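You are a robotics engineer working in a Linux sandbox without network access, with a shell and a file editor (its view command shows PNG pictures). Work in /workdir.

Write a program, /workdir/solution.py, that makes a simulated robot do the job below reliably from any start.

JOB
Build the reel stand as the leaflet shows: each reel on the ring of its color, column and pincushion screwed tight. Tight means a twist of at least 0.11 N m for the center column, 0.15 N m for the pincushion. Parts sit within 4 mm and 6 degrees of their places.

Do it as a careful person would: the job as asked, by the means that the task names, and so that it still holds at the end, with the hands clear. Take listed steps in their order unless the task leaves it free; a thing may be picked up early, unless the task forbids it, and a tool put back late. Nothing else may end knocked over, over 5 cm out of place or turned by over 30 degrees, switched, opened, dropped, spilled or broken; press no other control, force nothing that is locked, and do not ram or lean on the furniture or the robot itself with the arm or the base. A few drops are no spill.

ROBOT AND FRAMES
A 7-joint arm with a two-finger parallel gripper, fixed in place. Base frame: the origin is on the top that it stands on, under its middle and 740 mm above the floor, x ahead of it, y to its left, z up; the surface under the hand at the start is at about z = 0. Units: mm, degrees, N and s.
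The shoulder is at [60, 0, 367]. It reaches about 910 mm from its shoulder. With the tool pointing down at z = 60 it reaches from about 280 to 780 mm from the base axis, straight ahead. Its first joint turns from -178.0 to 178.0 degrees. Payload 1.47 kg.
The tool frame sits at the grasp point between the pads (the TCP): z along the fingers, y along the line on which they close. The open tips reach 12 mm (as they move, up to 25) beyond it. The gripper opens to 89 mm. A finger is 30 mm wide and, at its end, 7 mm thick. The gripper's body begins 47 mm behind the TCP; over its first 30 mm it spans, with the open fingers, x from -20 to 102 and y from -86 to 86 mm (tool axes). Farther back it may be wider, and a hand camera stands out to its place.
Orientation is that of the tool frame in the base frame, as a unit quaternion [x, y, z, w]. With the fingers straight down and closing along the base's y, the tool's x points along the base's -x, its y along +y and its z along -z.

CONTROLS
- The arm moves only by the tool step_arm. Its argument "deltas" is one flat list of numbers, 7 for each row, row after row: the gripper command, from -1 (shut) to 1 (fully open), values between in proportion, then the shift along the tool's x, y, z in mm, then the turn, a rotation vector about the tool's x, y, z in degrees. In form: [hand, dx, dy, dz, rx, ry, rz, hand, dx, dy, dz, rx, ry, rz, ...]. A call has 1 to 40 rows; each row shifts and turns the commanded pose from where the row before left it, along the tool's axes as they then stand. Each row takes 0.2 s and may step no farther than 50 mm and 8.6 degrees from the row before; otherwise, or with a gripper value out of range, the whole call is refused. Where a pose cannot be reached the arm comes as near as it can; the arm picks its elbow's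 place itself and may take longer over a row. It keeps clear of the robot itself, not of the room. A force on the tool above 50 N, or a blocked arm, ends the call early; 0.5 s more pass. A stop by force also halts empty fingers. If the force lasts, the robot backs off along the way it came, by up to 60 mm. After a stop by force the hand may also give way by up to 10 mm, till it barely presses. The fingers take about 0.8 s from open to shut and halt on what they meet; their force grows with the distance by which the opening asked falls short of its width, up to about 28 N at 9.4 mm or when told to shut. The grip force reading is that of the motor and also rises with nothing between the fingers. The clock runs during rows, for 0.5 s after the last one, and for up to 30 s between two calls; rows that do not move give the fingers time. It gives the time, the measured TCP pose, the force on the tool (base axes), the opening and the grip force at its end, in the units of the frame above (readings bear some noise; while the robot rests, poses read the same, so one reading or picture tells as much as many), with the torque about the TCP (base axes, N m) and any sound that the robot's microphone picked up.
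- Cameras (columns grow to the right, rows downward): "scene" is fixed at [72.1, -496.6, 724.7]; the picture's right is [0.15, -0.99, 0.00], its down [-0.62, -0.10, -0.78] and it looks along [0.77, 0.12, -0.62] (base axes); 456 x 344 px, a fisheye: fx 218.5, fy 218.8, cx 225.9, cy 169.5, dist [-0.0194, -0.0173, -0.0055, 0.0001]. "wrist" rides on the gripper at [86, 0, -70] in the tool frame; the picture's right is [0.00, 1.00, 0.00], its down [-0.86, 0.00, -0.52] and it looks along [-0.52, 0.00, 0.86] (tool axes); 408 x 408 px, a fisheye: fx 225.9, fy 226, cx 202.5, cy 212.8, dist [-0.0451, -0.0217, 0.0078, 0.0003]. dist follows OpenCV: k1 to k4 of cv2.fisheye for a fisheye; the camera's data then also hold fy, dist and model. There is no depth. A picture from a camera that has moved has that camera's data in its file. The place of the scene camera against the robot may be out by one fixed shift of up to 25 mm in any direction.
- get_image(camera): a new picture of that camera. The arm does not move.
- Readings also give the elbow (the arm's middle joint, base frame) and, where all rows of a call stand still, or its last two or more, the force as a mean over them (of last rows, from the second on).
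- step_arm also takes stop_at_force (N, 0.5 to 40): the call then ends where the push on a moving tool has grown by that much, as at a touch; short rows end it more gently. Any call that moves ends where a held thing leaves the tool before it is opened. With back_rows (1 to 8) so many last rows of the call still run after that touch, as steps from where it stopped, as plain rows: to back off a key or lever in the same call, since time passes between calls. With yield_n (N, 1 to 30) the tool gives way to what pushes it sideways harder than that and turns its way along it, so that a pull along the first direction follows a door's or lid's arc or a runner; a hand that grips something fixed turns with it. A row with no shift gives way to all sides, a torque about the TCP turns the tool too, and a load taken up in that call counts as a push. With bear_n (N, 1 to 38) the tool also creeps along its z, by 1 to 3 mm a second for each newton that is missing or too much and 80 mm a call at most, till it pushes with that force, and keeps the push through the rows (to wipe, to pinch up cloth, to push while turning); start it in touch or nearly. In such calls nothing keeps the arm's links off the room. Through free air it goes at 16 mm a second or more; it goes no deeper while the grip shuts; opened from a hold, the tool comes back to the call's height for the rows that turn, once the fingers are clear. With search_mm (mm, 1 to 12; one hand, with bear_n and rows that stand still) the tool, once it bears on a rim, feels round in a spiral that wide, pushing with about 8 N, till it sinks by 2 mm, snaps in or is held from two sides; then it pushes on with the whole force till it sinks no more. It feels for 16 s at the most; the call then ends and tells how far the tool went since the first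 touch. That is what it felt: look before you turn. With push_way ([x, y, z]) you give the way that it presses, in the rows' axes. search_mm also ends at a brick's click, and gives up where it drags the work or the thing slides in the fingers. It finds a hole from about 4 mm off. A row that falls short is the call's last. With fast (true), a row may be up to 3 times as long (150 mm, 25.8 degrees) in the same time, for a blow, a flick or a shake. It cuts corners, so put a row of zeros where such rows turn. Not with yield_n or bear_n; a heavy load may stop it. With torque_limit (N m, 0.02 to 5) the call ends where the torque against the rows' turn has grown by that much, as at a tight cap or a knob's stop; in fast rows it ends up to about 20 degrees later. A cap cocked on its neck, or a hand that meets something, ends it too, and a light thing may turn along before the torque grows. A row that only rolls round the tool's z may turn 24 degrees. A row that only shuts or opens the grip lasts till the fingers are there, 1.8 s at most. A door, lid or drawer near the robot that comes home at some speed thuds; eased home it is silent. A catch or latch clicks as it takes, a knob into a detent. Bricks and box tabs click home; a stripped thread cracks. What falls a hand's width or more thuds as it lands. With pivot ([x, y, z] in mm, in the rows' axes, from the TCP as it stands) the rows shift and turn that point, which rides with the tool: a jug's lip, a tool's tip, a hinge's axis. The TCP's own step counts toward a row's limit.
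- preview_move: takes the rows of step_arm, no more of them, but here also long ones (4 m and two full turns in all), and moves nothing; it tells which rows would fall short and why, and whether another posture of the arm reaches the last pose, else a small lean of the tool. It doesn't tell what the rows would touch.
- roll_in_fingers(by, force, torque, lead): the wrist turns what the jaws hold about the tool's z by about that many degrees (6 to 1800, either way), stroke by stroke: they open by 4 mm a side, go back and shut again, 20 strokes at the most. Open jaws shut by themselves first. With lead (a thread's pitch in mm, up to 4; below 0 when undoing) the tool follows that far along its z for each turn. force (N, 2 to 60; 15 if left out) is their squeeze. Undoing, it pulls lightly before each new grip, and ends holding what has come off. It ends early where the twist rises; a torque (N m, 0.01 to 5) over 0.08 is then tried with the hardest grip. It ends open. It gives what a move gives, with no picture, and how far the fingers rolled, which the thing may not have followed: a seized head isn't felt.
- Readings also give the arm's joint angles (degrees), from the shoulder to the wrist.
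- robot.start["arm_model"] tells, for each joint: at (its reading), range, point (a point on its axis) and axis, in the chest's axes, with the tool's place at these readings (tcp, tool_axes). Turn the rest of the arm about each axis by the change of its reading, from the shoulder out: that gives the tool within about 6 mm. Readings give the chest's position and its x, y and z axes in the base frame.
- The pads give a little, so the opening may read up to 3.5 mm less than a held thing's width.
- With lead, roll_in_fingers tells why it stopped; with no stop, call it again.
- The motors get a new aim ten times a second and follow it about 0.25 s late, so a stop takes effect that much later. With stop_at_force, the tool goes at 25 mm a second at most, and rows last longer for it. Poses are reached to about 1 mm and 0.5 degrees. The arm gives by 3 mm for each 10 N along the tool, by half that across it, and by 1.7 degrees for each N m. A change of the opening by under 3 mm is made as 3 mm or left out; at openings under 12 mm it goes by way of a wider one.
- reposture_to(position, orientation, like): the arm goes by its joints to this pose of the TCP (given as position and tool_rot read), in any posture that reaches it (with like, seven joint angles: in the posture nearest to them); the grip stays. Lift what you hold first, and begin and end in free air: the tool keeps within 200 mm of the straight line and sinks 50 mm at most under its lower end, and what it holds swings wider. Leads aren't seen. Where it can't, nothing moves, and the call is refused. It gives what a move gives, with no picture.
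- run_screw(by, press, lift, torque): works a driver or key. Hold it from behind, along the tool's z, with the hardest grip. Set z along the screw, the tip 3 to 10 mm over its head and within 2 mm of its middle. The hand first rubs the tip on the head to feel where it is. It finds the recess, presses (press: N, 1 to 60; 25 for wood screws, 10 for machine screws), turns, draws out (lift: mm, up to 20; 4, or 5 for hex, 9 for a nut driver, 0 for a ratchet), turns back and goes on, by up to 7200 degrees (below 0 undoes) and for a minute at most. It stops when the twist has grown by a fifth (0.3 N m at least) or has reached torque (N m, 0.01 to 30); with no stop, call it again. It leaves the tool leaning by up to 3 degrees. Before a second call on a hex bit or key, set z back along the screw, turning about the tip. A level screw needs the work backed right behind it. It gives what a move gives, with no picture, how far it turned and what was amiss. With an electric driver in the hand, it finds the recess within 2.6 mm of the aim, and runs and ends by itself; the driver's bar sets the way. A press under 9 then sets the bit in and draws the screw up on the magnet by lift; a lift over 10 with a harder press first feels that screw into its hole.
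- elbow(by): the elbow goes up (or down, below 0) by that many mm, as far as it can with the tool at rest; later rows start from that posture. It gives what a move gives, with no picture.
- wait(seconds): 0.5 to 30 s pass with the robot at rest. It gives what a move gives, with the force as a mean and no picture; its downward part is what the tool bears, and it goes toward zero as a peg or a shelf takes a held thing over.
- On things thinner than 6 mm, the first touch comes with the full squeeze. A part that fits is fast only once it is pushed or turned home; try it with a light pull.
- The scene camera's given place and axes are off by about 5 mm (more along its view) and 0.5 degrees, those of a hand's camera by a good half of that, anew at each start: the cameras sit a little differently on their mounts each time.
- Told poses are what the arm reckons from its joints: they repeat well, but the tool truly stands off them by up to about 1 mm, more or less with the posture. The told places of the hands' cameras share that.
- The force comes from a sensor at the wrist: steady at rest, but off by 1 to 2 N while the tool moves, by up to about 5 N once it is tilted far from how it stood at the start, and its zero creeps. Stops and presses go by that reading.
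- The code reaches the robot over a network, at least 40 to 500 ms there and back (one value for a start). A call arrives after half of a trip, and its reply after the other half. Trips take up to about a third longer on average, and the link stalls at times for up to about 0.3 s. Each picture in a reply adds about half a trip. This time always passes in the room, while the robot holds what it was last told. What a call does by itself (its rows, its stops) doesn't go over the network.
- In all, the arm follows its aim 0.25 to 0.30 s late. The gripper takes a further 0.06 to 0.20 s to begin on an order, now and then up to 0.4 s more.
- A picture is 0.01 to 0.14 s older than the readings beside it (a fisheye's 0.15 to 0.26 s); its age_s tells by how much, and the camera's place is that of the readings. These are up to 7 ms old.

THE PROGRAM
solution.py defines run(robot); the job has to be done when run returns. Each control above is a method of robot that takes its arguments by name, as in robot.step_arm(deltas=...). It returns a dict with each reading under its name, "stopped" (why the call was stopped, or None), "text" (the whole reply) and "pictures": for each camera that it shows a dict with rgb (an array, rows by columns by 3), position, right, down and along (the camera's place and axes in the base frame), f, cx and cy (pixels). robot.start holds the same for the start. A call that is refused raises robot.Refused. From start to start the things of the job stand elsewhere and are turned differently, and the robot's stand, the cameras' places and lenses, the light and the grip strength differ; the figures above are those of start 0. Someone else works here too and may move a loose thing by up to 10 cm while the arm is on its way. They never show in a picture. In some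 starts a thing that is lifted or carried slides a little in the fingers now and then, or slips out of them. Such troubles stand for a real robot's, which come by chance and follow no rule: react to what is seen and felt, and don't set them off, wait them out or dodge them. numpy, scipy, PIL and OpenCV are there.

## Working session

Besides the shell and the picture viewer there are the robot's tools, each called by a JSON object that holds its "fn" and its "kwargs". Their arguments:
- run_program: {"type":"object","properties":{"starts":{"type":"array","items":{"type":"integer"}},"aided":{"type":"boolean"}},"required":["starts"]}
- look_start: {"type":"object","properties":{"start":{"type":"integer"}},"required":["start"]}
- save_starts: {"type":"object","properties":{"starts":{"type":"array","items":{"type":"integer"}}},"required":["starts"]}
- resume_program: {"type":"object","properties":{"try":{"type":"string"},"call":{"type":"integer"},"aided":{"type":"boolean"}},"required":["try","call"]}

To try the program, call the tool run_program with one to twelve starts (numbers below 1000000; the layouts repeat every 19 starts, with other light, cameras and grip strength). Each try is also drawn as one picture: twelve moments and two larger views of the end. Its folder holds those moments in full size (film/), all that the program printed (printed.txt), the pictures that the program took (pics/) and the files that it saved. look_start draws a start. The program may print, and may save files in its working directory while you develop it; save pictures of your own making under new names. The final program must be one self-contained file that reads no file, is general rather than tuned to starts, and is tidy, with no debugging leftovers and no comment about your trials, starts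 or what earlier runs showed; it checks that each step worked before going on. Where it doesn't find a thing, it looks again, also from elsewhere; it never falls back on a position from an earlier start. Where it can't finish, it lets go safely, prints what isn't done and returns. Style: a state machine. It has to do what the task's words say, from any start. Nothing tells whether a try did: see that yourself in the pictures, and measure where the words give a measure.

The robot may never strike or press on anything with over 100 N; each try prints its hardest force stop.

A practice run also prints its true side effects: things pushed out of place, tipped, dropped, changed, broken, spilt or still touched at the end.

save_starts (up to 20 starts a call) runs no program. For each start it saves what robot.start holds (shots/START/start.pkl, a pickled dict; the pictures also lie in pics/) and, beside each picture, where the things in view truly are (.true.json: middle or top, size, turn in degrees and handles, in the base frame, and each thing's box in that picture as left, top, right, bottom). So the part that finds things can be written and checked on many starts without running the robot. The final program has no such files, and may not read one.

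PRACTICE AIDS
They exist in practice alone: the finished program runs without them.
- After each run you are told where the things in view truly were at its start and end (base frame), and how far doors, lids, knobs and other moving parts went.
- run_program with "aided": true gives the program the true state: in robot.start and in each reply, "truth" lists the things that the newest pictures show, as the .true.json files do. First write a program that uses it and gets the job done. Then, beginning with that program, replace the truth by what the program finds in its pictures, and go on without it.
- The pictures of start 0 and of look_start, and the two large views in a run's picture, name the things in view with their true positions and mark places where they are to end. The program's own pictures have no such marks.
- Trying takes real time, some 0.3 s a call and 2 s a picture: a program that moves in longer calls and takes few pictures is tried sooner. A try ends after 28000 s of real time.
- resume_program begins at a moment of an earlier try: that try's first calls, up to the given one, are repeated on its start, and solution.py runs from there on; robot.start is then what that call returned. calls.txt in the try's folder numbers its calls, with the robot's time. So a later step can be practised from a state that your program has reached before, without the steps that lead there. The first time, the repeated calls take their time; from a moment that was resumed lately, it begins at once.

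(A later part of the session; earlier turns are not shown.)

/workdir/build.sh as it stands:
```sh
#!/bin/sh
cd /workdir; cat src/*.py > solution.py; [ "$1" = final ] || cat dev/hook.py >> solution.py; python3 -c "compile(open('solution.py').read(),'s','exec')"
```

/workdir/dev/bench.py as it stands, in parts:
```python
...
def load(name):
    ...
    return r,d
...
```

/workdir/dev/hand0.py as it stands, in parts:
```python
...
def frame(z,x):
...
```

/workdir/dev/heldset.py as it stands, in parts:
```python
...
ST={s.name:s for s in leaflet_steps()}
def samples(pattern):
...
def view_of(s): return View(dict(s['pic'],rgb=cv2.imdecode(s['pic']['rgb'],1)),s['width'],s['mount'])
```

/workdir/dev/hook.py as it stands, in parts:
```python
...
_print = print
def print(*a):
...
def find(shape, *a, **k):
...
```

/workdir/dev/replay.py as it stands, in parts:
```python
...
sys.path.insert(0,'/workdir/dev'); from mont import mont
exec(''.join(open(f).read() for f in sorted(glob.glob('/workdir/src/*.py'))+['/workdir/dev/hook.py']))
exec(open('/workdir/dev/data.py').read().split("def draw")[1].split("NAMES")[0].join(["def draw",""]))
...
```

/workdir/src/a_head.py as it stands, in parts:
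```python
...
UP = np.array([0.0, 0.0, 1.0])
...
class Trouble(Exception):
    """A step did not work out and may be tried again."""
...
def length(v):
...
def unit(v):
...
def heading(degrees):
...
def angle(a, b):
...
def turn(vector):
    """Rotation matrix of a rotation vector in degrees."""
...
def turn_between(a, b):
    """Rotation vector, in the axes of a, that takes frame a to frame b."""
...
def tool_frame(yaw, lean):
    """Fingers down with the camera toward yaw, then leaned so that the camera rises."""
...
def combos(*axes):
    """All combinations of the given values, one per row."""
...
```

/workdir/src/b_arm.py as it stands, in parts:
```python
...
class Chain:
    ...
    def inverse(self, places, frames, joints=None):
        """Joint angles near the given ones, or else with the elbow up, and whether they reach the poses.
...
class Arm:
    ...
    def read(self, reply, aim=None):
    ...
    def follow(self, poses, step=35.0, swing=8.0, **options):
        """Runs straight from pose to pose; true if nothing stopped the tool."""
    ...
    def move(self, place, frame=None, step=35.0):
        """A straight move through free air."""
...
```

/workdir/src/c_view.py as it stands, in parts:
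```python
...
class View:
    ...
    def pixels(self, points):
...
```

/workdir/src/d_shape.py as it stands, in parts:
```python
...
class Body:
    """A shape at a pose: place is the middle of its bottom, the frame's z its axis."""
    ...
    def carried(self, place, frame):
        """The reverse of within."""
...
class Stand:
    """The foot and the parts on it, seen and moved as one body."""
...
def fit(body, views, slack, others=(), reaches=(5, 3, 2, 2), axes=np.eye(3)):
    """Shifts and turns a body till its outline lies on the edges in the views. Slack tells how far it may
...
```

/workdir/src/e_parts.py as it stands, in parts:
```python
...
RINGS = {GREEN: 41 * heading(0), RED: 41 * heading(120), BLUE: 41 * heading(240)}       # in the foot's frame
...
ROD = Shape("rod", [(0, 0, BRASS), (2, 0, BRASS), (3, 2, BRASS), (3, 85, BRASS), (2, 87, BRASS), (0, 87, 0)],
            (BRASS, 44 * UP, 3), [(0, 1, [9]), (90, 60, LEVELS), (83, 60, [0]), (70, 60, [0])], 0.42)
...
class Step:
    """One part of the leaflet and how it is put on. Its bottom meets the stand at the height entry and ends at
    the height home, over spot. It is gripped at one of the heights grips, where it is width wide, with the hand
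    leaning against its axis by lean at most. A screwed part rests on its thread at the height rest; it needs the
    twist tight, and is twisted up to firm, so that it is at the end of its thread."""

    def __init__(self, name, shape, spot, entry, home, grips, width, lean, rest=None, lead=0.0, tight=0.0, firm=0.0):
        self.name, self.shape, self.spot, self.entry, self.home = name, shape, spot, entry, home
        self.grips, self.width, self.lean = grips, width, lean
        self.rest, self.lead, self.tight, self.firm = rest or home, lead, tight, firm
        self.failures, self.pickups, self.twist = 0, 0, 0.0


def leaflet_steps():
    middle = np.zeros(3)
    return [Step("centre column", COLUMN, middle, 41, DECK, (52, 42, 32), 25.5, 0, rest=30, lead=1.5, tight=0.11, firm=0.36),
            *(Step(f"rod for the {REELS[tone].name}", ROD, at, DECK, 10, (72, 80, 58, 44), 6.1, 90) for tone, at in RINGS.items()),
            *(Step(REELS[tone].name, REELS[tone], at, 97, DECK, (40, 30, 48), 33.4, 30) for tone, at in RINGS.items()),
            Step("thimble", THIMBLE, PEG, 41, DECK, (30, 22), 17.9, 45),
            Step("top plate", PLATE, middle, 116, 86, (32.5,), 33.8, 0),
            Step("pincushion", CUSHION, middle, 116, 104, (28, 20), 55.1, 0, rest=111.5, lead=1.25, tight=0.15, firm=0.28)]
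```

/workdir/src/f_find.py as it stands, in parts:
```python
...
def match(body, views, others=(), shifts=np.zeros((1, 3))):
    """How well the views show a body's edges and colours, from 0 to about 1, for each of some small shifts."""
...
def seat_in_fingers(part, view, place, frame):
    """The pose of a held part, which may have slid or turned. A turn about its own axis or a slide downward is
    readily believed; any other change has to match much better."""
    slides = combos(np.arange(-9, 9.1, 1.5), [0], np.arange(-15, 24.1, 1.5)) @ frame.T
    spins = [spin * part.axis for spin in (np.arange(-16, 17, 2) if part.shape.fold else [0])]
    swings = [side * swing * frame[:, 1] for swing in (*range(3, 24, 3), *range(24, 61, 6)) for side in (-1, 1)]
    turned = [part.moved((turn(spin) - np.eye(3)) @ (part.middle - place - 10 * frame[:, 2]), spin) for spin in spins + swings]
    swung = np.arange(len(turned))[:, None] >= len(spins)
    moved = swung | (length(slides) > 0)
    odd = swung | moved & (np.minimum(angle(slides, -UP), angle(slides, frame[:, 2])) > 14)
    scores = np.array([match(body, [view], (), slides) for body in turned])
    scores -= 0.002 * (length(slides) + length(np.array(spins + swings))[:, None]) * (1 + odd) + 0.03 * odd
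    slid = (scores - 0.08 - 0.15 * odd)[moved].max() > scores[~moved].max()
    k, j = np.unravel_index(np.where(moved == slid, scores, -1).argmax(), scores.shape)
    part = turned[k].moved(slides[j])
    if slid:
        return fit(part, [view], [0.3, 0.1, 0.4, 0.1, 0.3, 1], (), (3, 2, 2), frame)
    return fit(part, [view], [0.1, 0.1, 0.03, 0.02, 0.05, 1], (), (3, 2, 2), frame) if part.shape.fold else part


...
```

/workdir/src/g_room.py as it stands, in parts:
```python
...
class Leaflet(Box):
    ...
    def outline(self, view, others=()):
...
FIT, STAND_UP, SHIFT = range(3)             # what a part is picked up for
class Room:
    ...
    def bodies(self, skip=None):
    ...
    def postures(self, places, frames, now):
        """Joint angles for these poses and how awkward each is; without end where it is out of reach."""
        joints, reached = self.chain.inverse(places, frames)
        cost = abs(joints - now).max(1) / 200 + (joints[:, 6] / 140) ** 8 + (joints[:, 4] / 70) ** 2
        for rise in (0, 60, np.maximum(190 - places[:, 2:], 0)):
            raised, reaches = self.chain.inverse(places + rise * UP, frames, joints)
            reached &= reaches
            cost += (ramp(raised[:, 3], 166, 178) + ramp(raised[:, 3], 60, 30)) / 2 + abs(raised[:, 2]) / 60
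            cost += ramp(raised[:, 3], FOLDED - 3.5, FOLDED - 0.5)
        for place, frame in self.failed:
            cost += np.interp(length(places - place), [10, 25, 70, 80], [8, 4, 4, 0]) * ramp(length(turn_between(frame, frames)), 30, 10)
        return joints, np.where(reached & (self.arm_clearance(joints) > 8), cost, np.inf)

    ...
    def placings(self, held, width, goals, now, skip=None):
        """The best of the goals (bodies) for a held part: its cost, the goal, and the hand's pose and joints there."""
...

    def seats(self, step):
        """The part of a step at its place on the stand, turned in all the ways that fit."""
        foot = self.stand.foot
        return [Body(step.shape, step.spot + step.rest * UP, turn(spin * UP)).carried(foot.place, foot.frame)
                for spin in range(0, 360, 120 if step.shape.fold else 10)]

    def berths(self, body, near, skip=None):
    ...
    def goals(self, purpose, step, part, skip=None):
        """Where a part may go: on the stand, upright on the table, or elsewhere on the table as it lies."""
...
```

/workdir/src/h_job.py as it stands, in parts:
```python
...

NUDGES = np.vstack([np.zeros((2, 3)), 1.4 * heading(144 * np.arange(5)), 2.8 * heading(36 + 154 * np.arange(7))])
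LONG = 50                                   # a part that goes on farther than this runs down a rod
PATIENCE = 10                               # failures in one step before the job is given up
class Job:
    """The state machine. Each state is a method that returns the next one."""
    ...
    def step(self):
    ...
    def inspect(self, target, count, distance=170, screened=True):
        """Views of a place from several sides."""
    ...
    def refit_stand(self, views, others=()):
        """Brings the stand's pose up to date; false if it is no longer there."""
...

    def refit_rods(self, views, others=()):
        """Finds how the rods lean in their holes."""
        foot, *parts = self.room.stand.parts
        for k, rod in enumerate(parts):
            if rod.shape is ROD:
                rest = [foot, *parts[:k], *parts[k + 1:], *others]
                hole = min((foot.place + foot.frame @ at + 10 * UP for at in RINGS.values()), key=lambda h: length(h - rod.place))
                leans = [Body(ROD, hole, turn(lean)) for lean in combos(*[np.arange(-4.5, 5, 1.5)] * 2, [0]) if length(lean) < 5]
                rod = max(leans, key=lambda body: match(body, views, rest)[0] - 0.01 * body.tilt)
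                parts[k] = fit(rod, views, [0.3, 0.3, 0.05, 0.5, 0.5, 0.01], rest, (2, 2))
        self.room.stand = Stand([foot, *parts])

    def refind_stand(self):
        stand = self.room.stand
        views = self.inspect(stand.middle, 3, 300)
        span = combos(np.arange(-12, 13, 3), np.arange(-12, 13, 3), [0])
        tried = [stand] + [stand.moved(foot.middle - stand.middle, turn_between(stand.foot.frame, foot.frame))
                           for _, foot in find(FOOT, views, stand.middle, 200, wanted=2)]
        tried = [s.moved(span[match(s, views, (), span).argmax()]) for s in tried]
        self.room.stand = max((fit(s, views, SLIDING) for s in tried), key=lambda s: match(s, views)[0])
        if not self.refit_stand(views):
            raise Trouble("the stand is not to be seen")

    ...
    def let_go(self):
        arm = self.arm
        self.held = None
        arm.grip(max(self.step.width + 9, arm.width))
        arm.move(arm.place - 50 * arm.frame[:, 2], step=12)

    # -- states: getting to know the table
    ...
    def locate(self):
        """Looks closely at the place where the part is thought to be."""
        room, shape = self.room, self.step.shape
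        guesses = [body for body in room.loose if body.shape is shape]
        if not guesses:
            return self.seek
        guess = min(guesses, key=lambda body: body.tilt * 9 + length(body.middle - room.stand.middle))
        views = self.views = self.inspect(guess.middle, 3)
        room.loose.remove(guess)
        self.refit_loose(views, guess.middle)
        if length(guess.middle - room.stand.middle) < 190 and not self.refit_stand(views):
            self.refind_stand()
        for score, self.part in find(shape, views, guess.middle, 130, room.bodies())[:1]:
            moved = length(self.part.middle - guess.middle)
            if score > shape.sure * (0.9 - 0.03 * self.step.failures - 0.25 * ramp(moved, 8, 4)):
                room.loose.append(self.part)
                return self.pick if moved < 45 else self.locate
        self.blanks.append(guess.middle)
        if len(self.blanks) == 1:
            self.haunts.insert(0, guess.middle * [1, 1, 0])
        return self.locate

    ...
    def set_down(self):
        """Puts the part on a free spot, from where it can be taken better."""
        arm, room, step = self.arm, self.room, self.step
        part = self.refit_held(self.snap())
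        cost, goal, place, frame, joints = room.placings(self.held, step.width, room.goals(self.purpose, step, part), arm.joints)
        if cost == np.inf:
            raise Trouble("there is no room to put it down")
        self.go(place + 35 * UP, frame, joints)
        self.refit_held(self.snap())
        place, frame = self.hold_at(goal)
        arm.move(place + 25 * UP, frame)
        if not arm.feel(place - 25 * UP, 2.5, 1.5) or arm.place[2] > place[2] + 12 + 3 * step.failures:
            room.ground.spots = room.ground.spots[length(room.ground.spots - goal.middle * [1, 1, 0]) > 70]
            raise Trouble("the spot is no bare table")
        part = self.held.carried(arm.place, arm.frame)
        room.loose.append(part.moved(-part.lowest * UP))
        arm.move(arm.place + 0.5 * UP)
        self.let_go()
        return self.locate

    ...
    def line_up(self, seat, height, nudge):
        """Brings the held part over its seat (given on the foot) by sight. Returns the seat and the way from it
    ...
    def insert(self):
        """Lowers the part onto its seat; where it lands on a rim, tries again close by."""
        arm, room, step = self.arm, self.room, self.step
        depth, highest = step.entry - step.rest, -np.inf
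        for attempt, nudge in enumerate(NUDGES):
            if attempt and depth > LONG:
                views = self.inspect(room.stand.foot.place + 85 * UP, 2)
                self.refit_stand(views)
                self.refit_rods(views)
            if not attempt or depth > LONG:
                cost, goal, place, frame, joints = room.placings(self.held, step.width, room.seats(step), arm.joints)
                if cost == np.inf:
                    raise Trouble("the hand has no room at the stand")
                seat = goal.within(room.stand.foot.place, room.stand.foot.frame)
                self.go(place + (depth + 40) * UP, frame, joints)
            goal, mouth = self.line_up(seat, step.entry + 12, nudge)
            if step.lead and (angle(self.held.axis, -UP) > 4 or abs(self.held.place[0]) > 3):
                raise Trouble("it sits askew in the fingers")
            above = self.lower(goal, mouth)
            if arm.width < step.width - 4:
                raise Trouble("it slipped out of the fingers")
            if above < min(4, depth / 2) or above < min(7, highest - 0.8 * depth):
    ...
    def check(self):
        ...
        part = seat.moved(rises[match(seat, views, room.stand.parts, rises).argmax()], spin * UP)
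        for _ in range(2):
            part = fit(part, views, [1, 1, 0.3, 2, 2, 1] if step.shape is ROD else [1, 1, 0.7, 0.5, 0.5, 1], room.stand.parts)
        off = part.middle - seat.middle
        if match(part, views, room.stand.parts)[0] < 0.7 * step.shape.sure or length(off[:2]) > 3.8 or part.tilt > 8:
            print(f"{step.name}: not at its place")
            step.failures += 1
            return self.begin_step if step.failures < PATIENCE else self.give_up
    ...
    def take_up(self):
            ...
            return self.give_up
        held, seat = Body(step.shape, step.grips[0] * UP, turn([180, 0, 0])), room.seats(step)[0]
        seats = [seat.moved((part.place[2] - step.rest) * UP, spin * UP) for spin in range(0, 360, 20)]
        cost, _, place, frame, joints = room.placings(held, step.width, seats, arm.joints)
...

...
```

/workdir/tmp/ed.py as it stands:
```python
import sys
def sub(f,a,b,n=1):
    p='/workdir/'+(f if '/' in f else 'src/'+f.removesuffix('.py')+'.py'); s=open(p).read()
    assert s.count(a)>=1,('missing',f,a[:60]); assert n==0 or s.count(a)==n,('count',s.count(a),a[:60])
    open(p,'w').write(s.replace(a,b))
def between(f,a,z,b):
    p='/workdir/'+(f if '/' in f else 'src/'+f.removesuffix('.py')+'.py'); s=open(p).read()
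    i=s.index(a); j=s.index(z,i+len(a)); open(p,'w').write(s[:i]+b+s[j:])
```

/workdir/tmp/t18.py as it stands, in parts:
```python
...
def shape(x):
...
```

```bash
cd /workdir/tmp && cat t19.py; cat ../dev/heldset.py; ls -la ../dev/*.pkl ../tmp/*.pkl 2>/dev/null
```

```text
exec(open('/workdir/dev/heldset.py').read())
import collections
R=collections.defaultdict(list); cnt=collections.Counter()
for s in samples('02[01]_*'):
    if not s['later']: continue
    key=(s['run'],s['step'].name); cnt[key]+=1
    if cnt[key]>6 and cnt[key]%6: continue
    v=view_of(s); b=seat_in_fingers(s['part'],v,s['place'],s['frame'])
    d=(b.middle-s['part'].middle)@s['frame']; e=d-s['off']; R[s['step'].shape.name[-6:]].append((length(s['off']),length(e)))
    if length(e)>2.2 or abs(abs(b.tilt-90)-abs(s['tilt']-90))>3: _print(s['run'],s['n'],s['step'].name[:9],'off',s['off'],'d',d,'tilt %.0f/%d'%(b.tilt,s['tilt']),'m %.2f %.2f'%(match(s['part'],[v])[0],match(b,[v])[0]))
for k,v in R.items(): v=np.array(v); _print(k,len(v),v.mean(0).round(2).tolist(),v.max(0))
exec(open('/workdir/dev/replay.py').read())
ST={s.name:s for s in leaflet_steps()}
def samples(pattern):
    for f in sorted(glob.glob(f'/workdir/runs/{pattern}/held.pkl')):
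        run=f.split('/')[-2]; H=pickle.load(open(f,'rb'))
        if not H: continue
        P=pictures(run+'/..'+'/'+run) if 0 else None
        fk=Fake.__new__(Fake); fk.start,fk.rec=pickle.load(open(f.replace('held','rec'),'rb')); n=0; last=fk.start; want={h[0]:h for h in H}
        for name,r in fk.rec:
            if isinstance(r,str): continue
            n+=1
            if 'width' in r: last=r
            if n in want:
                _,nm,pl,fr,mount,later=want[n]; p=r['pictures']['wrist']; place=np.array(last['position']); frame=Rotation.from_quat(last['tool_rot']).as_matrix()
                held=Body(ST[nm].shape,pl,fr); part=held.carried(place,frame); L=[t for t in r['truth'] if t['name']==TN.get(held.shape.name,'cotton reel')]
                if not L: continue
                t=min(L,key=lambda t: length(part.middle-t['centre']))
                yield dict(run=run,n=n,step=ST[nm],held=held,part=part,place=place,frame=frame,width=last['width'],later=later,off=(t['centre']-part.middle)@frame,tilt=t['tilt'],pic=p,mount=mount)
def view_of(s): return View(dict(s['pic'],rgb=cv2.imdecode(s['pic']['rgb'],1)),s['width'],s['mount'])
-rw-r--r-- 1 agent agent     81236 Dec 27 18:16 ../tmp/R1.pkl
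-rw-r--r-- 1 agent agent     83252 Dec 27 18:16 ../tmp/R19.pkl
-rw-r--r-- 1 agent agent     79004 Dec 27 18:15 ../tmp/R2.pkl
-rw-r--r-- 1 agent agent     79316 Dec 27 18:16 ../tmp/R3.pkl
-rw-r--r-- 1 agent agent     78836 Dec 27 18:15 ../tmp/R5.pkl
-rw-r--r-- 1 agent agent     83300 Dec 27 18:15 ../tmp/R6.pkl
-rw-r--r-- 1 agent agent     81308 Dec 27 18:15 ../tmp/R7.pkl
-rw-r--r-- 1 agent agent     83996 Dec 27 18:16 ../tmp/R8.pkl
-rw-r--r-- 1 agent agent 735344434 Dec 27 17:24 ../tmp/leafsets.pkl
-rw-r--r-- 1 agent agent     79002 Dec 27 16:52 ../tmp/room39.pkl
-rw-r--r-- 1 agent agent     74202 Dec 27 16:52 ../tmp/room40.pkl
-rw-r--r-- 1 agent agent     76146 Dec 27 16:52 ../tmp/room41.pkl
-rw-r--r-- 1 agent agent     80778 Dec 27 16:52 ../tmp/room42.pkl
-rw-r--r-- 1 agent agent     78450 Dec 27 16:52 ../tmp/room43.pkl
-rw-r--r-- 1 agent agent     77466 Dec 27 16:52 ../tmp/room45.pkl
-rw-r--r-- 1 agent agent     82818 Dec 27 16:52 ../tmp/room47.pkl
-rw-r--r-- 1 agent agent     77874 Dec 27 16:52 ../tmp/room49.pkl
-rw-r--r-- 1 agent agent     79722 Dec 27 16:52 ../tmp/room50.pkl
-rw-r--r-- 1 agent agent     80490 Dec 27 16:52 ../tmp/room51.pkl
-rw-r--r-- 1 agent agent     77082 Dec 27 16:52 ../tmp/room52.pkl
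-rw-r--r-- 1 agent agent     77634 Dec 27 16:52 ../tmp/room53.pkl
-rw-r--r-- 1 agent agent     78930 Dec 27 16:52 ../tmp/room55.pkl
-rw-r--r-- 1 agent agent     79218 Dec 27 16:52 ../tmp/room57.pkl
-rw-r--r-- 1 agent agent    922197 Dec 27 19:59 ../tmp/route.pkl
-rw-r--r-- 1 agent agent    471222 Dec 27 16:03 ../tmp/t.pkl
-rw-r--r-- 1 agent agent    915329 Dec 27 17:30 ../tmp/thimble.pkl
-rw-r--r-- 1 agent agent      1929 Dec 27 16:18 ../tmp/truth39.pkl
-rw-r--r-- 1 agent agent      1929 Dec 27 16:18 ../tmp/truth40.pkl
-rw-r--r-- 1 agent agent      1927 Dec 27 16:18 ../tmp/truth41.pkl
-rw-r--r-- 1 agent agent      1929 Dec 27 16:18 ../tmp/truth42.pkl
-rw-r--r-- 1 agent agent      1929 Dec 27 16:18 ../tmp/truth43.pkl
-rw-r--r-- 1 agent agent      1742 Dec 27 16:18 ../tmp/truth45.pkl
-rw-r--r-- 1 agent agent      1929 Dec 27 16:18 ../tmp/truth47.pkl
-rw-r--r-- 1 agent agent      1925 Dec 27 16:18 ../tmp/truth49.pkl
-rw-r--r-- 1 agent agent      1929 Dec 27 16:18 ../tmp/truth50.pkl
-rw-r--r-- 1 agent agent      1929 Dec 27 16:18 ../tmp/truth51.pkl
-rw-r--r-- 1 agent agent      1929 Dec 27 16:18 ../tmp/truth52.pkl
-rw-r--r-- 1 agent agent      1927 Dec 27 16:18 ../tmp/truth53.pkl
-rw-r--r-- 1 agent agent      1929 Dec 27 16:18 ../tmp/truth55.pkl
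-rw-r--r-- 1 agent agent      1929 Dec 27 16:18 ../tmp/truth57.pkl
```

```bash
cd /workdir/tmp && export OMP_NUM_THREADS=1 OPENBLAS_NUM_THREADS=1 && rm -f leafsets.pkl R*.pkl room??.pkl truth??.pkl && cat > t39.py <<'E'
exec(open('/workdir/dev/heldset.py').read())
import collections
S=[]; cnt=collections.Counter()
for s in samples('02[0-7]_*'):
    key=(s['run'],s['step'].name); cnt[key]+=1
    if cnt[key]<=(4 if s['step'].name=='thimble' else 1) and length(s['off'])<2.5 and abs(abs(s['part'].tilt-90)-abs(s['tilt']-90))<4:
        s['held']=(s['held'].place,s['held'].frame); s['step']=s['step'].name; del s['part']; S.append(s)
pickle.dump(S,open('inhand.pkl','wb')); _print(collections.Counter(s['step'][-6:] for s in S))
E
python t39.py; cat > t40.py <<'E'
exec(open('/workdir/dev/heldset.py').read())
import collections
S=pickle.load(open('inhand.pkl','rb')); old=seat_in_fingers
def new(part, view, place, frame, A=0.04, B=0.012, T=0.08, O=0.15):
    slides = combos(np.arange(-9, 9.1, 1.5), [0], np.arange(-15, 24.1, 1.5)) @ frame.T
    spins = [spin * part.axis for spin in (np.arange(-16, 17, 2) if part.shape.fold else [0])]
    swings = [side * swing * frame[:, 1] for swing in (*range(3, 24, 3), *range(24, 61, 6)) for side in (-1, 1)]
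    turned = [part.moved((turn(spin) - np.eye(3)) @ (part.middle - place - 10 * frame[:, 2]), spin) for spin in spins + swings]
    swung = np.arange(len(turned))[:, None] >= len(spins)
    moved = swung | (length(slides) > 1.6)
    odd = swung | moved & (np.minimum(angle(slides, -UP), angle(slides, frame[:, 2])) > 14)
    scores = np.array([match(body, [view], (), slides) for body in turned])
    scores -= 0.002 * (length(slides) + length(np.array(spins + swings))[:, None]) * (1 + odd) + 0.03 * odd + A*(length(slides)>0)
    scores -= B*odd*abs(slides@unit(part.middle-view.eye))
    slid = (scores - T - O * odd)[moved].max() > scores[~moved].max()
    k, j = np.unravel_index(np.where(moved == slid, scores, -1).argmax(), scores.shape)
    part = turned[k].moved(slides[j])
    if slid:
        return fit(part, [view], [0.3, 0.1, 0.4, 0.1, 0.3, 1], (), (3, 2, 2), frame)
    return fit(part, [view], [0.1, 0.1, 0.03, 0.02, 0.05, 1], (), (3, 2, 2), frame) if part.shape.fold else part
V={'old':old,'new':new,'n2':lambda *a:new(*a,A=0.08,T=0.02,O=0.18),'n3':lambda *a:new(*a,A=0.12,T=0.0,O=0.15,B=0.02)}
rng=np.random.default_rng(0); R=collections.defaultdict(list)
for i,s in enumerate(S):
    nm=ST[s['step']].shape.name[-4:]
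    if (nm=='mble')!=(sys.argv[1]=='t') or nm!='mble' and i%2: continue
    v=view_of(s); b=Body(ST[s['step']].shape,*s['held']).carried(s['place'],s['frame']); true=b.moved(s['frame']@s['off']*0.7)
    for case,d in (('asis',b.middle-true.middle),('err',s['frame']@(rng.normal(0,1,3)*[1,0,0.7])),('slid',rng.uniform(3,10)*UP)):
        for k,f in V.items():
            e=f(true.moved(d),v,s['place'],s['frame']); R[nm,case,k].append(length((e.place-true.place)[:2]))
for nm,case in sorted({k[:2] for k in R}): _print(nm,case,len(R[nm,case,'old']),*[f"{k} {np.mean(R[nm,case,k]):.2f} {np.max(R[nm,case,k]):.1f} n{np.sum(np.array(R[nm,case,k])>2.5)} |" for k in V])
E
(python t40.py t > o1.txt 2>&1 & python t40.py o > o2.txt 2>&1; wait); cat o1.txt o2.txt
```

```text
Counter({'n reel': 50, 'd reel': 48, 'himble': 48, 'e reel': 46, 'column': 30, ' plate': 18, 'ushion': 15})
mble asis 48 old 0.61 4.9 n1 | new 0.56 1.7 n0 | n2 0.54 1.7 n0 | n3 0.51 1.0 n0 |
mble err 48 old 1.09 7.5 n4 | new 0.67 2.3 n0 | n2 0.78 2.3 n0 | n3 0.68 2.3 n0 |
mble slid 48 old 2.95 11.0 n21 | new 1.72 6.6 n13 | n2 1.60 6.6 n13 | n3 1.55 7.9 n12 |
hion asis 8 old 0.80 1.7 n0 | new 0.78 1.7 n0 | n2 0.78 1.7 n0 | n3 0.80 1.7 n0 |
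hion err 8 old 0.80 1.6 n0 | new 0.80 1.6 n0 | n2 0.84 1.6 n0 | n3 0.81 1.6 n0 |
hion slid 8 old 1.13 4.5 n1 | new 1.13 4.5 n1 | n2 1.13 4.5 n1 | n3 1.13 4.5 n1 |
late asis 9 old 0.36 0.7 n0 | new 0.36 0.7 n0 | n2 0.36 0.7 n0 | n3 0.36 0.7 n0 |
late err 9 old 0.50 0.9 n0 | new 0.45 1.0 n0 | n2 0.45 1.0 n0 | n3 0.45 1.0 n0 |
late slid 9 old 0.70 1.4 n0 | new 0.70 1.4 n0 | n2 0.70 1.4 n0 | n3 0.70 1.4 n0 |
lumn asis 14 old 0.64 1.3 n0 | new 0.71 1.4 n0 | n2 0.82 1.5 n0 | n3 0.72 1.5 n0 |
lumn err 14 old 0.72 1.3 n0 | new 0.71 1.3 n0 | n2 0.72 1.3 n0 | n3 0.72 1.3 n0 |
lumn slid 14 old 1.15 7.0 n3 | new 0.88 4.1 n2 | n2 0.94 3.4 n3 | n3 0.77 3.4 n2 |
reel asis 31 old 0.42 1.2 n0 | new 0.42 1.4 n0 | n2 0.40 1.2 n0 | n3 0.42 1.2 n0 |
reel err 31 old 0.84 3.5 n1 | new 0.67 2.3 n0 | n2 0.71 3.5 n1 | n3 0.69 3.5 n1 |
reel slid 31 old 1.16 9.1 n2 | new 0.76 2.4 n0 | n2 0.76 2.4 n0 | n3 0.78 2.9 n1 |
rod asis 41 old 1.64 15.7 n4 | new 1.04 14.6 n2 | n2 1.06 14.7 n2 | n3 1.40 14.7 n3 |
rod err 41 old 2.51 15.7 n6 | new 0.80 2.9 n1 | n2 2.05 14.7 n5 | n3 2.41 16.3 n6 |
rod slid 41 old 6.66 21.9 n20 | new 2.91 13.2 n11 | n2 3.52 16.9 n13 | n3 4.54 19.3 n16 |
```

```bash
cd /workdir/tmp && export OMP_NUM_THREADS=1 OPENBLAS_NUM_THREADS=1 && cat > e45.py <<'E'
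from ed import *
sub('f_find','moved = swung | (length(slides) > 0)','moved = swung | (length(slides) > 1.6)')
sub('f_find','''* (1 + odd) + 0.03 * odd
''','''* (1 + odd) + 0.04 * slides.any(1)
    scores -= odd * (0.03 + 0.012 * abs(slides @ unit(part.middle - view.eye)))
''')
E
python e45.py; cat > t41.py <<'E'
exec(open('/workdir/dev/heldset.py').read())
S=pickle.load(open('inhand.pkl','rb')); ims=[]; rng=np.random.default_rng(1); E=[]
for i,s in enumerate(S):
    if ST[s['step']].shape is not ROD: continue
    v=view_of(s); b=Body(ROD,*s['held']).carried(s['place'],s['frame']); e=seat_in_fingers(b,v,s['place'],s['frame']); err=length((e.place-b.place)[:2]); E.append(err)
    if err>2.5:
        _print(s['run'],s['n'],s['off'],round(err,1),(e.middle-b.middle)@s['frame'],round(angle(e.axis,b.axis)),match(b,[v]).round(2).tolist(),match(e,[v]).round(2).tolist())
        c=v.pixels(b.middle).astype(int); im=cv2.resize(np.clip(v.rgb[:,:,::-1]*1.3,0,255).astype(np.uint8),None,fx=3,fy=3,interpolation=cv2.INTER_CUBIC)
        for body,col in ((b,(0,0,255)),(e,(255,0,0))):
            for q in v.pixels(body.outline(v)[0]): cv2.circle(im,tuple((q*3+1).astype(int)),1,col,-1)
        ims.append(im[c[1]*3-200:c[1]*3+200,c[0]*3-100:c[0]*3+100])
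_print(len(E)); cv2.imwrite('m.png',np.hstack(ims[:6]))
E
python t41.py
```

```text
020_start6 218 [ 0.3 -0.1 -1.3] 14.4 [-5.4 -0.  -0.6] 12 [0.29] [0.63]
021_start9 197 [ 0.3  0.2 -0.7] 12.5 [-5.7 -0.  -0.4] 9 [0.29] [0.64]
76
```

View /workdir/tmp/m.png

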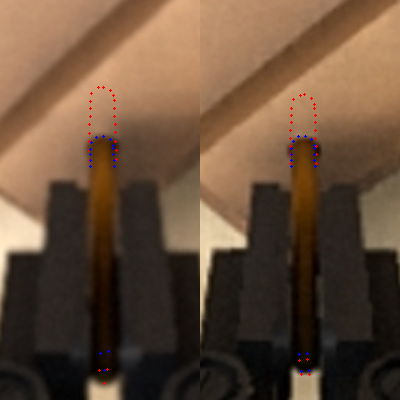

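```bash
cd /workdir/tmp && export OMP_NUM_THREADS=1 OPENBLAS_NUM_THREADS=1 && cat > e46.py <<'E'
from ed import *
sub('g_room','''        for rise in (0, 60, np.maximum(190 - places[:, 2:], 0)):
            raised, reaches = self.chain.inverse(places + rise * UP, frames, joints)
            reached &= reaches
''','''        for shift in (0, -60 * frames[:, :, 2], np.maximum(190 - places[:, 2:], 0) * UP):
            raised, reaches = self.chain.inverse(places + shift, frames, joints)
            reached &= reaches & (raised[:, 3] > 28)
''')
sub('h_job','''        arm.move(arm.place - 50 * arm.frame[:, 2], step=12)
''','''        arm.follow([(arm.place - 50 * arm.frame[:, 2], arm.aim[1])], 12)
''')
sub('h_job','''NUDGES = np.vstack([np.zeros((2, 3)), 1.4 * heading(144 * np.arange(5)), 2.8 * heading(36 + 154 * np.arange(7))])
''','''NUDGES = [(0, 0), (0, 0), (1, 0), (-1, 0), (0, 1), (0, -1), (2, 0), (-2, 0), (1.2, 1.2), (-1.2, -1.2), (1.2, -1.2), (-1.2, 1.2)]
''')
sub('h_job','''            goal, mouth = self.line_up(seat, step.entry + 12, nudge)
            if step.lead and (angle(self.held.axis, -UP) > 4 or abs(self.held.place[0]) > 3):
                raise Trouble("it sits askew in the fingers")
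''','''            across = unit(frame[:, 1] * [1, 1, 0])
            goal, mouth = self.line_up(seat, step.entry + 12, step.play * (nudge[0] * np.cross(UP, across) + nudge[1] * across))
            if angle(self.held.axis, taken) > 15 or step.lead and (angle(self.held.axis, -UP) > 4 or abs(self.held.place[0]) > 3):
                raise Trouble("it sits askew in the fingers")
''')
sub('h_job','''        depth, highest = step.entry - step.rest, -np.inf
''','''        depth, highest, taken = step.entry - step.rest, -np.inf, self.held.axis
''')
sub('e_parts','''width, lean, rest=None,''','''width, lean, play, rest=None,''')
sub('e_parts','self.grips, self.width, self.lean = grips, width, lean','self.grips, self.width, self.lean, self.play = grips, width, lean, play')
sub('e_parts','25.5, 0, rest','25.5, 0, 1.4, rest')
sub('e_parts','6.1, 90)','6.1, 90, 1.5)')
sub('e_parts','33.4, 30)','33.4, 30, 2.2)')
sub('e_parts','17.9, 45)','17.9, 45, 3.0)')
sub('e_parts','33.8, 0)','33.8, 0, 1.4)')
sub('e_parts','55.1, 0, rest','55.1, 0, 1.4, rest')
sub('e_parts','''leaning against its axis by lean at most. A screwed''','''leaning against its axis by lean at most. Its hole is felt for in steps of play. A screwed''')
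sub('h_job','''        if cost == np.inf:
            raise Trouble("there is no room to put it down")
''','''        if cost == np.inf:
            hanging = self.held.carried(arm.place, tool_frame(0, 0))
            cost, goal, place, frame, joints = room.placings(self.held, step.width, room.goals(SHIFT, step, hanging), arm.joints)
        if cost == np.inf:
            raise Trouble("there is no room to put it down")
''')
sub('h_job','np.arange(-4.5, 5, 1.5)] * 2, [0]) if length(lean) < 5]','np.arange(-6, 7, 1.5)] * 2, [0]) if length(lean) < 7]')
sub('h_job','''        if match(part, views, room.stand.parts)[0] < 0.7 * step.shape.sure or length(off[:2]) > 3.8 or part.tilt > 8:
            print(f"{step.name}: not at its place")
''','''        if match(part, views, room.stand.parts)[0] < 0.7 * step.shape.sure or length((part.place - seat.place)[:2]) > 3.8 or part.tilt > 8:
            print(f"{step.name}: not at its place")
            room.loose += [body for score, body in find(step.shape, views, seat.middle, 130, room.bodies())[:1]
                           if score > 0.8 * step.shape.sure]
''')
sub('h_job','''        for _ in range(2):
            part = fit(part, views, [1, 1, 0.3, 2, 2, 1] if step.shape is ROD else [1, 1, 0.7, 0.5, 0.5, 1], room.stand.parts)
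''','''        for _ in range(2):
            part = self.leaning(seat, views, room.stand.parts) if step.shape is ROD else \\
                fit(part, views, [1, 1, 0.7, 0.5, 0.5, 1], room.stand.parts)
''')
between('h_job','''    def refit_rods(self, views, others=()):''','''    def refind_stand''','''    def leaning(self, rod, views, others):
        """A rod in its hole in the foot, leaning as the views show it."""
        foot = self.room.stand.foot
        hole = min((foot.place + foot.frame @ at + 10 * UP for at in RINGS.values()), key=lambda h: length(h - rod.place))
        leans = [Body(ROD, hole, turn(lean)) for lean in combos(*[np.arange(-6, 7, 1.5)] * 2, [0]) if length(lean) < 7]
        rod = max(leans, key=lambda body: match(body, views, others)[0] - 0.01 * body.tilt)
        return fit(rod, views, [0.3, 0.3, 0.05, 0.5, 0.5, 0.01], others, (2, 2))

    def refit_rods(self, views):
        parts = self.room.stand.parts
        self.room.stand = Stand([self.leaning(part, views, [other for other in parts if other is not part])
                                 if part.shape is ROD else part for part in parts])

''')
sub('h_job','''key=lambda body: body.tilt * 9 + length(body.middle - room.stand.middle))''','''key=lambda body: (far := length(body.middle - room.stand.middle)) + 9 * body.tilt * (far > 100))''')
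sub('/workdir/dev/hook.py'[9:],'''    def refit_rods(self, views, others=()):
        Job.refit_rods(self, views, others);''','''    def refit_rods(self, views):
        Job.refit_rods(self, views);''')
E
python e46.py; sed -n '/def check/,/def take_up/p' ../src/h_job.py
```

```text
    def check(self):
        """Looks whether the part of this step sits at its place."""
        room, step = self.room, self.step
        foot = room.stand.foot
        views = self.inspect(foot.place + foot.frame @ step.spot + (step.home + step.shape.height / 2) * UP, 2)
        seat = room.seats(step)[0].moved((step.home - step.rest) * UP)
        if not self.refit_stand(views, [seat]):
            self.refind_stand()
            return self.check
        seat = room.seats(step)[0].moved((step.home - step.rest) * UP)
        rises = np.outer(np.arange(0, step.rest - step.home + 1), UP)
        spin = max(range(-15, 16) if step.shape.fold else [0], key=lambda s: match(seat.moved(0, s * UP), views)[0])
        part = seat.moved(rises[match(seat, views, room.stand.parts, rises).argmax()], spin * UP)
        for _ in range(2):
            part = self.leaning(seat, views, room.stand.parts) if step.shape is ROD else \
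                fit(part, views, [1, 1, 0.7, 0.5, 0.5, 1], room.stand.parts)
        off = part.middle - seat.middle
        if match(part, views, room.stand.parts)[0] < 0.7 * step.shape.sure or length((part.place - seat.place)[:2]) > 3.8 or part.tilt > 8:
            print(f"{step.name}: not at its place")
            room.loose += [body for score, body in find(step.shape, views, seat.middle, 130, room.bodies())[:1]
                           if score > 0.8 * step.shape.sure]
            step.failures += 1
            return self.begin_step if step.failures < PATIENCE else self.give_up
        if abs(spin) > 2 + step.failures // 3 or step.lead and (off[2] > 3 or step.twist < 1.15 * step.tight):
            self.part = part
            return self.take_up
        print(f"{step.name}: in place, {length(off):.1f} mm and {part.tilt:.1f} degrees off"
              + f", tightened with {step.twist:.2f} N m" * bool(step.lead))
        room.stand = Stand(room.stand.parts + [part if step.shape is ROD else seat])
        if PLATE not in [body.shape for body in room.stand.parts]:
            self.refit_rods(views)
        room.loose = [body for body in room.loose if body.shape is not step.shape or step.shape is ROD]
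        room.failed = []
        self.steps.pop(0)
        return self.begin_step

    def take_up(self):
```

```bash
cd /workdir/tmp && export OMP_NUM_THREADS=1 OPENBLAS_NUM_THREADS=1 && cat > e47.py <<'E'
from ed import *
between('h_job','''    def check(self):''','''        if abs(spin) > 2''','''    def seated(self, seat, views):
        """The part of this step, fitted to the views near its seat."""
        step, others = self.step, self.room.stand.parts
        if step.shape is ROD:
            return self.leaning(seat, views, others)
        rises = np.outer(np.arange(0, step.rest - step.home + 1), UP)
        spin = max(range(-15, 16) if step.shape.fold else [0], key=lambda s: match(seat.moved(0, s * UP), views)[0])
        part = seat.moved(rises[match(seat, views, others, rises).argmax()], spin * UP)
        for _ in range(2):
            part = fit(part, views, [1, 1, 0.7, 0.5, 0.5, 0.1], others)
        return part

    def check(self):
        """Looks whether the part of this step sits at its place."""
        room, step = self.room, self.step
        views = self.inspect(room.home(step).middle, 2)
        if not self.refit_stand(views, [room.home(step)]):
            self.refind_stand()
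            return self.check
        seat = room.home(step)
        part = self.seated(seat, views)
        off, spin = part.place - seat.place, turn_between(seat.frame, part.frame)[2] * bool(step.shape.fold)
        if match(part, views, room.stand.parts)[0] < max(0.7 * step.shape.sure, 0.33) or length(off[:2]) > 3.8 or part.tilt > 8:
            print(f"{step.name}: not at its place")
            room.loose += [body for score, body in find(step.shape, views, seat.middle, 130, room.bodies())[:1]
                           if score > 0.8 * step.shape.sure]
            step.failures += 1
            return self.begin_step if step.failures < PATIENCE else self.give_up
''')
sub('h_job','if abs(spin) > 2 + step.failures // 3','if abs(spin) > 2.5 + step.failures // 3')
sub('g_room','''    def seats(self, step):
        """The part of a step at its place on the stand, turned in all the ways that fit."""
        foot = self.stand.foot
        return [Body(step.shape, step.spot + step.rest * UP, turn(spin * UP)).carried(foot.place, foot.frame)
                for spin in range(0, 360, 120 if step.shape.fold else 10)]
''','''    def home(self, step):
        """The part of a step at its final place on the stand."""
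        return Body(step.shape, step.spot + step.home * UP).carried(self.stand.foot.place, self.stand.foot.frame)

    def seats(self, step):
        """The part of a step where it is let go on the stand, turned in all the ways that fit."""
        return [self.home(step).moved((step.rest - step.home) * UP, spin * UP) for spin in range(0, 360, 120 if step.shape.fold else 10)]
''')
sub('h_job','''turn([180, 0, 0])), room.seats(step)[0]
        seats = [seat.moved((part.place[2] - step.rest) * UP''','''turn([180, 0, 0])), room.home(step)
        seats = [seat.moved((part.place[2] - step.home) * UP''')
E
python e47.py; grep -h "match check" ../runs/02[4-7]*/log.txt | awk '{k=$3 $4; sub(/[0-9.]+$/,"",k); print k, $NF}' | sort | awk '{a[$1]=a[$1] " " $2} END{for(k in a){n=split(a[k],v," "); print k, n, v[1], v[2], v[3], v[int(n/2)], v[n]}}'; cd ..; ./build.sh
```

```text
redreel 24 0.78 0.79 0.83 0.87 0.92
rod 92 0.23 0.35 0.36 0.63 0.77
thimble 20 0.47 0.48 0.59 0.62 0.70
topplate 20 0.58 0.61 0.63 0.66 0.92
centrecolumn 16 0.80 0.81 0.82 0.84 0.89
pincushion 10 0.90 0.90 0.91 0.91 0.94
greenreel 24 0.78 0.80 0.80 0.85 0.95
bluereel 24 0.68 0.72 0.74 0.80 0.90
```

{"fn": "run_program", "kwargs": {"starts": [18,3,21,16,0,28], "aided": true}}

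```text
start 18: the program ran to its end; ended at 1206 s after 724 calls; force stops 0; side effects: none; picture: runs/028_start18/film.png
truly, at the start (base frame, mm): brass rod middle [678.0, -332.0, 52.0], turned 6.0 degrees; cotton reel middle [621.0, -226.0, 31.0], turned -75.0 degrees; brass rod middle [629.0, -337.0, 52.0], turned 6.0 degrees; cotton reel middle [511.0, -336.0, 23.0], turned -88.0 degrees; brass rod middle [579.0, -342.0, 52.0], turned 6.0 degrees; cotton reel middle [708.0, -278.0, 31.0], turned -140.0 degrees; top plate middle [94.0, -315.0, 26.0], turned -176.0 degrees; thimble middle [139.0, -240.0, 19.0], turned 4.0 degrees; center column middle [183.0, -367.0, 21.0], turned 4.0 degrees; pincushion middle [206.0, -263.0, 31.0], turned 4.0 degrees; stand foot middle [380.0, -280.0, 21.0], turned 180.0 degrees; reel board middle [625.0, -297.0, 16.0], turned -174.0 degrees; small neck band middle [697.0, -450.0, 2.0], its own corners [[618.0, -415.0, 1.0], [617.0, -481.0, 1.0], [618.0, -484.0, 2.0], [618.0, -418.0, 3.0]], 56% lying open
truly, at the end (base frame, mm): cotton reel middle [414.0, -259.0, 49.0], turned 66.0 degrees; brass rod middle [414.0, -259.0, 54.0], turned -15.0 degrees; cotton reel middle [381.0, -321.0, 49.0], turned 163.0 degrees; cotton reel middle [343.0, -261.0, 49.0], turned -69.0 degrees; top plate middle [379.0, -281.0, 95.0], turned 179.0 degrees; thimble middle [379.0, -215.0, 37.0], turned 74.0 degrees; center column middle [379.0, -280.0, 71.0], turned 104.0 degrees; pincushion middle [379.0, -280.0, 127.0], turned -19.0 degrees; stand foot middle [379.0, -280.0, 21.0], turned 180.0 degrees; reel board middle [624.0, -297.0, 16.0], turned -174.0 degrees; top parts board middle [139.0, -312.0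, 9.0], turned -176.0 degrees; small neck band middle [697.0, -450.0, 2.0], its own corners [[618.0, -415.0, 1.0], [617.0, -481.0, 1.0], [618.0, -484.0, 2.0], [618.0, -418.0, 3.0]], 56% lying open
The reel stand is built.

start 3: the program ran to its end; ended at 1536 s after 986 calls; force stops 0; side effects: none; picture: runs/028_start3/film.png
truly, at the start (base frame, mm): brass rod middle [615.0, 187.0, 52.0], turned 41.0 degrees; cotton reel middle [460.0, 271.0, 23.0], turned 23.0 degrees; brass rod middle [578.0, 154.0, 52.0], turned 41.0 degrees; cotton reel middle [508.0, 155.0, 31.0], turned -27.0 degrees; brass rod middle [540.0, 121.0, 52.0], turned 41.0 degrees; cotton reel middle [506.0, 337.0, 23.0], turned 56.0 degrees; top plate middle [173.0, -180.0, 26.0], turned -135.0 degrees; thimble middle [158.0, -94.0, 19.0], turned 45.0 degrees; center column middle [321.0, -119.0, 21.0], turned 174.0 degrees; pincushion middle [223.0, -67.0, 31.0], turned 45.0 degrees; stand foot middle [361.0, 35.0, 21.0], turned -135.0 degrees; reel board middle [551.0, 184.0, 16.0], turned -139.0 degrees; small neck band middle [705.0, 139.0, 2.0], its own corners [[625.0, 108.0, 1.0], [671.0, 61.0, 1.0], [673.0, 60.0, 2.0], [626.0, 106.0, 3.0]], 56% lying open
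truly, at the end (base frame, mm): brass rod middle [320.0, 25.0, 54.0], turned 125.0 degrees; cotton reel middle [370.0, 74.0, 49.0], turned 108.0 degrees; brass rod middle [371.0, 74.0, 54.0], turned 46.0 degrees; top plate middle [359.0, 35.0, 95.0], turned -14.0 degrees; thimble middle [313.0, 81.0, 37.0], turned 172.0 degrees; pincushion middle [360.0, 35.0, 127.0], turned -132.0 degrees; stand foot middle [360.0, 35.0, 21.0], turned -136.0 degrees; reel board middle [551.0, 184.0, 16.0], turned -139.0 degrees; top parts board middle [205.0, -148.0, 9.0], turned -135.0 degrees; stand leaflet middle [432.0, -287.0, 133.0], turned -140.0 degrees; small neck band middle [705.0, 139.0, 2.0], its own corners [[625.0, 108.0, 1.0], [671.0, 61.0, 1.0], [673.0, 60.0, 2.0], [626.0, 106.0, 3.0]], 56% lying open
The reel stand is built.

start 21: the program ran to its end; ended at 3020 s after 1995 calls; force stops 0; side effects: none; picture: runs/028_start21/film.png
truly, at the start (base frame, mm): brass rod middle [523.0, 127.0, 52.0], turned 45.0 degrees; cotton reel middle [513.0, 246.0, 23.0], turned 37.0 degrees; brass rod middle [488.0, 92.0, 52.0], turned 45.0 degrees; cotton reel middle [318.0, 102.0, 23.0], turned 134.0 degrees; brass rod middle [453.0, 56.0, 52.0], turned 45.0 degrees; cotton reel middle [572.0, 203.0, 23.0], turned 173.0 degrees; top plate middle [105.0, -245.0, 26.0], turned -132.0 degrees; thimble middle [86.0, -159.0, 19.0], turned 48.0 degrees; center column middle [241.0, -294.0, 13.0], turned 126.0 degrees; pincushion middle [150.0, -129.0, 31.0], turned 48.0 degrees; reel board middle [460.0, 120.0, 16.0], turned -135.0 degrees; stand foot middle [290.0, -35.0, 21.0], turned -135.0 degrees; small neck band middle [635.0, 69.0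, 2.0], its own corners [[554.0, 37.0, 1.0], [600.0, -10.0, 1.0], [603.0, -11.0, 2.0], [555.0, 35.0, 3.0]], 56% lying open; stand leaflet middle [307.0, -398.0, 133.0], turned -131.0 degrees
truly, at the end (base frame, mm): cotton reel middle [300.0, 4.0, 49.0], turned 102.0 degrees; brass rod middle [300.0, 4.0, 54.0], turned 41.0 degrees; cotton reel middle [319.0, -64.0, 49.0], turned 0.0 degrees; cotton reel middle [251.0, -47.0, 49.0], turned 139.0 degrees; top plate middle [290.0, -36.0, 95.0], turned -14.0 degrees; thimble middle [243.0, 10.0, 37.0], turned -85.0 degrees; center column middle [289.0, -36.0, 71.0], turned 42.0 degrees; pincushion middle [352.0, 226.0, 23.0], turned -169.0 degrees; reel board middle [460.0, 120.0, 16.0], turned -135.0 degrees; stand foot middle [289.0, -36.0, 21.0], turned -135.0 degrees; grey cardigan middle [639.0, 363.0, 28.0], its own corners (two of the hem, then the upper outer ends) [[697.0, 410.0, 3.0], [633.0, 258.0, 3.0], [600.0, 326.0, 5.0], [600.0, 405.0, 2.0]], the middle of its top edge [699.0, 342.0, 2.0], 16% lying open; small neck band middle [635.0, 69.0, 2.0], its own corners [[554.0, 37.0, 1.0], [600.0, -10.0, 1.0], [603.0, -11.0, 2.0], [555.0, 35.0, 3.0]], 56% lying open
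Not done: pincushion.

start 16: the program ran to its end; ended at 2055 s after 1086 calls; force stops 0; side effects: none; picture: runs/028_start16/film.png
truly, at the start (base frame, mm): brass rod middle [330.0, 560.0, 52.0], turned 90.0 degrees; cotton reel middle [232.0, 499.0, 31.0], turned 123.0 degrees; brass rod middle [330.0, 510.0, 52.0], turned 90.0 degrees; cotton reel middle [210.0, 386.0, 17.0], turned 172.0 degrees; brass rod middle [330.0, 460.0, 52.0], turned 90.0 degrees; cotton reel middle [257.0, 640.0, 23.0], turned 167.0 degrees; top plate middle [293.0, -3.0, 26.0], turned -88.0 degrees; thimble middle [219.0, 45.0, 19.0], turned 92.0 degrees; center column middle [377.0, -7.0, 21.0], turned -148.0 degrees; pincushion middle [245.0, 111.0, 31.0], turned 92.0 degrees; stand foot middle [280.0, 280.0, 21.0], turned -90.0 degrees; reel board middle [290.0, 510.0, 16.0], turned -90.0 degrees; stand leaflet middle [567.0, 49.0, 133.0], turned -91.0 degrees; top parts board middle [292.0, 42.0, 9.0], turned -88.0 degrees; small neck band middle [450.0, 598.0, 2.0], its own corners [[415.0, 518.0, 1.0], [481.0, 518.0, 1.0], [484.0, 519.0, 2.0], [417.0, 518.0, 3.0]], 56% lying open
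truly, at the end (base frame, mm): cotton reel middle [258.0, 314.0, 49.0], turned -97.0 degrees; brass rod middle [258.0, 314.0, 54.0], turned 75.0 degrees; cotton reel middle [260.0, 243.0, 49.0], turned 58.0 degrees; top plate middle [280.0, 279.0, 95.0], turned -89.0 degrees; thimble middle [215.0, 279.0, 37.0], turned -147.0 degrees; pincushion middle [279.0, 279.0, 127.0], turned 117.0 degrees; stand foot middle [279.0, 279.0, 21.0], turned -90.0 degrees; reel board middle [290.0, 510.0, 16.0], turned -90.0 degrees; top parts board middle [292.0, 42.0, 9.0], turned -88.0 degrees; small neck band middle [450.0, 598.0, 2.0], its own corners [[415.0, 518.0, 1.0], [481.0, 518.0, 1.0], [484.0, 519.0, 2.0], [417.0, 518.0, 3.0]], 56% lying open
The reel stand is built.

start 0: the program ran to its end; ended at 1155 s after 698 calls; force stops 0; side effects: none; picture: runs/028_start0/film.png
truly, at the start (base frame, mm): brass rod middle [332.0, -134.0, 52.0], turned 91.0 degrees; cotton reel middle [260.0, -130.0, 31.0], turned 16.0 degrees; cotton reel middle [267.0, -272.0, 31.0], turned -14.0 degrees; cotton reel middle [166.0, -140.0, 23.0], turned 74.0 degrees; top plate middle [288.0, -709.0, 26.0], turned -95.0 degrees; thimble middle [220.0, -653.0, 19.0], turned 85.0 degrees; center column middle [406.0, -541.0, 13.0], turned 12.0 degrees; pincushion middle [253.0, -590.0, 31.0], turned 85.0 degrees; stand foot middle [280.0, -420.0, 21.0], turned -90.0 degrees
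truly, at the end (base frame, mm): cotton reel middle [258.0, -385.0, 49.0], turned -7.0 degrees; cotton reel middle [261.0, -456.0, 49.0], turned -11.0 degrees; top plate middle [280.0, -420.0, 95.0], turned -91.0 degrees; thimble middle [216.0, -419.0, 37.0], turned -15.0 degrees; pincushion middle [280.0, -420.0, 127.0], turned 97.0 degrees; stand foot middle [280.0, -420.0, 21.0], turned -90.0 degrees; reel board middle [293.0, -184.0, 16.0], turned -89.0 degrees; top parts board middle [292.0, -664.0, 9.0], turned -95.0 degrees; stand leaflet middle [522.0, -604.0, 133.0], turned -92.0 degrees; small neck band middle [450.0, -102.0, 2.0], its own corners [[415.0, -182.0, 1.0], [482.0, -182.0, 1.0], [484.0, -181.0, 2.0], [418.0, -182.0, 3.0]], 56% lying open
The reel stand is built.

start 28: the program ran to its end; ended at 1289 s after 808 calls; force stops 0; side effects: none; picture: runs/028_start28/film.png
truly, at the start (base frame, mm): brass rod middle [610.0, -330.0, 52.0], turned 0.0 degrees; cotton reel middle [581.0, -247.0, 31.0], turned 173.0 degrees; brass rod middle [560.0, -330.0, 52.0], turned 0.0 degrees; cotton reel middle [512.0, -174.0, 17.0], turned 4.0 degrees; brass rod middle [510.0, -330.0, 52.0], turned 0.0 degrees; cotton reel middle [646.0, -287.0, 31.0], turned 20.0 degrees; top plate middle [45.0, -300.0, 26.0], turned 180.0 degrees; thimble middle [95.0, -228.0, 19.0], turned 0.0 degrees; center column middle [173.0, -398.0, 19.0], turned -131.0 degrees; pincushion middle [160.0, -255.0, 31.0], turned 0.0 degrees; stand foot middle [330.0, -280.0, 21.0], turned 180.0 degrees; top parts board middle [90.0, -300.0, 9.0], turned 180.0 degrees; stand leaflet middle [58.0, -559.0, 133.0], turned 178.0 degrees; reel board middle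 [560.0, -290.0, 16.0], turned -180.0 degrees
truly, at the end (base frame, mm): cotton reel middle [364.0, -258.0, 49.0], turned -89.0 degrees; cotton reel middle [331.0, -321.0, 49.0], turned 25.0 degrees; cotton reel middle [294.0, -260.0, 49.0], turned -60.0 degrees; top plate middle [330.0, -279.0, 95.0], turned -60.0 degrees; pincushion middle [330.0, -280.0, 127.0], turned -28.0 degrees; stand foot middle [330.0, -280.0, 21.0], turned 180.0 degrees; reel board middle [560.0, -290.0, 16.0], turned 180.0 degrees; top parts board middle [90.0, -300.0, 9.0], turned 180.0 degrees; stand leaflet middle [58.0, -559.0, 133.0], turned 178.0 degrees; small neck band middle [647.0, -450.0, 2.0], its own corners [[568.0, -415.0, 1.0], [567.0, -481.0, 1.0], [568.0, -484.0, 2.0], [568.0, -418.0, 3.0]], 56% lying open
The reel stand is built.
```

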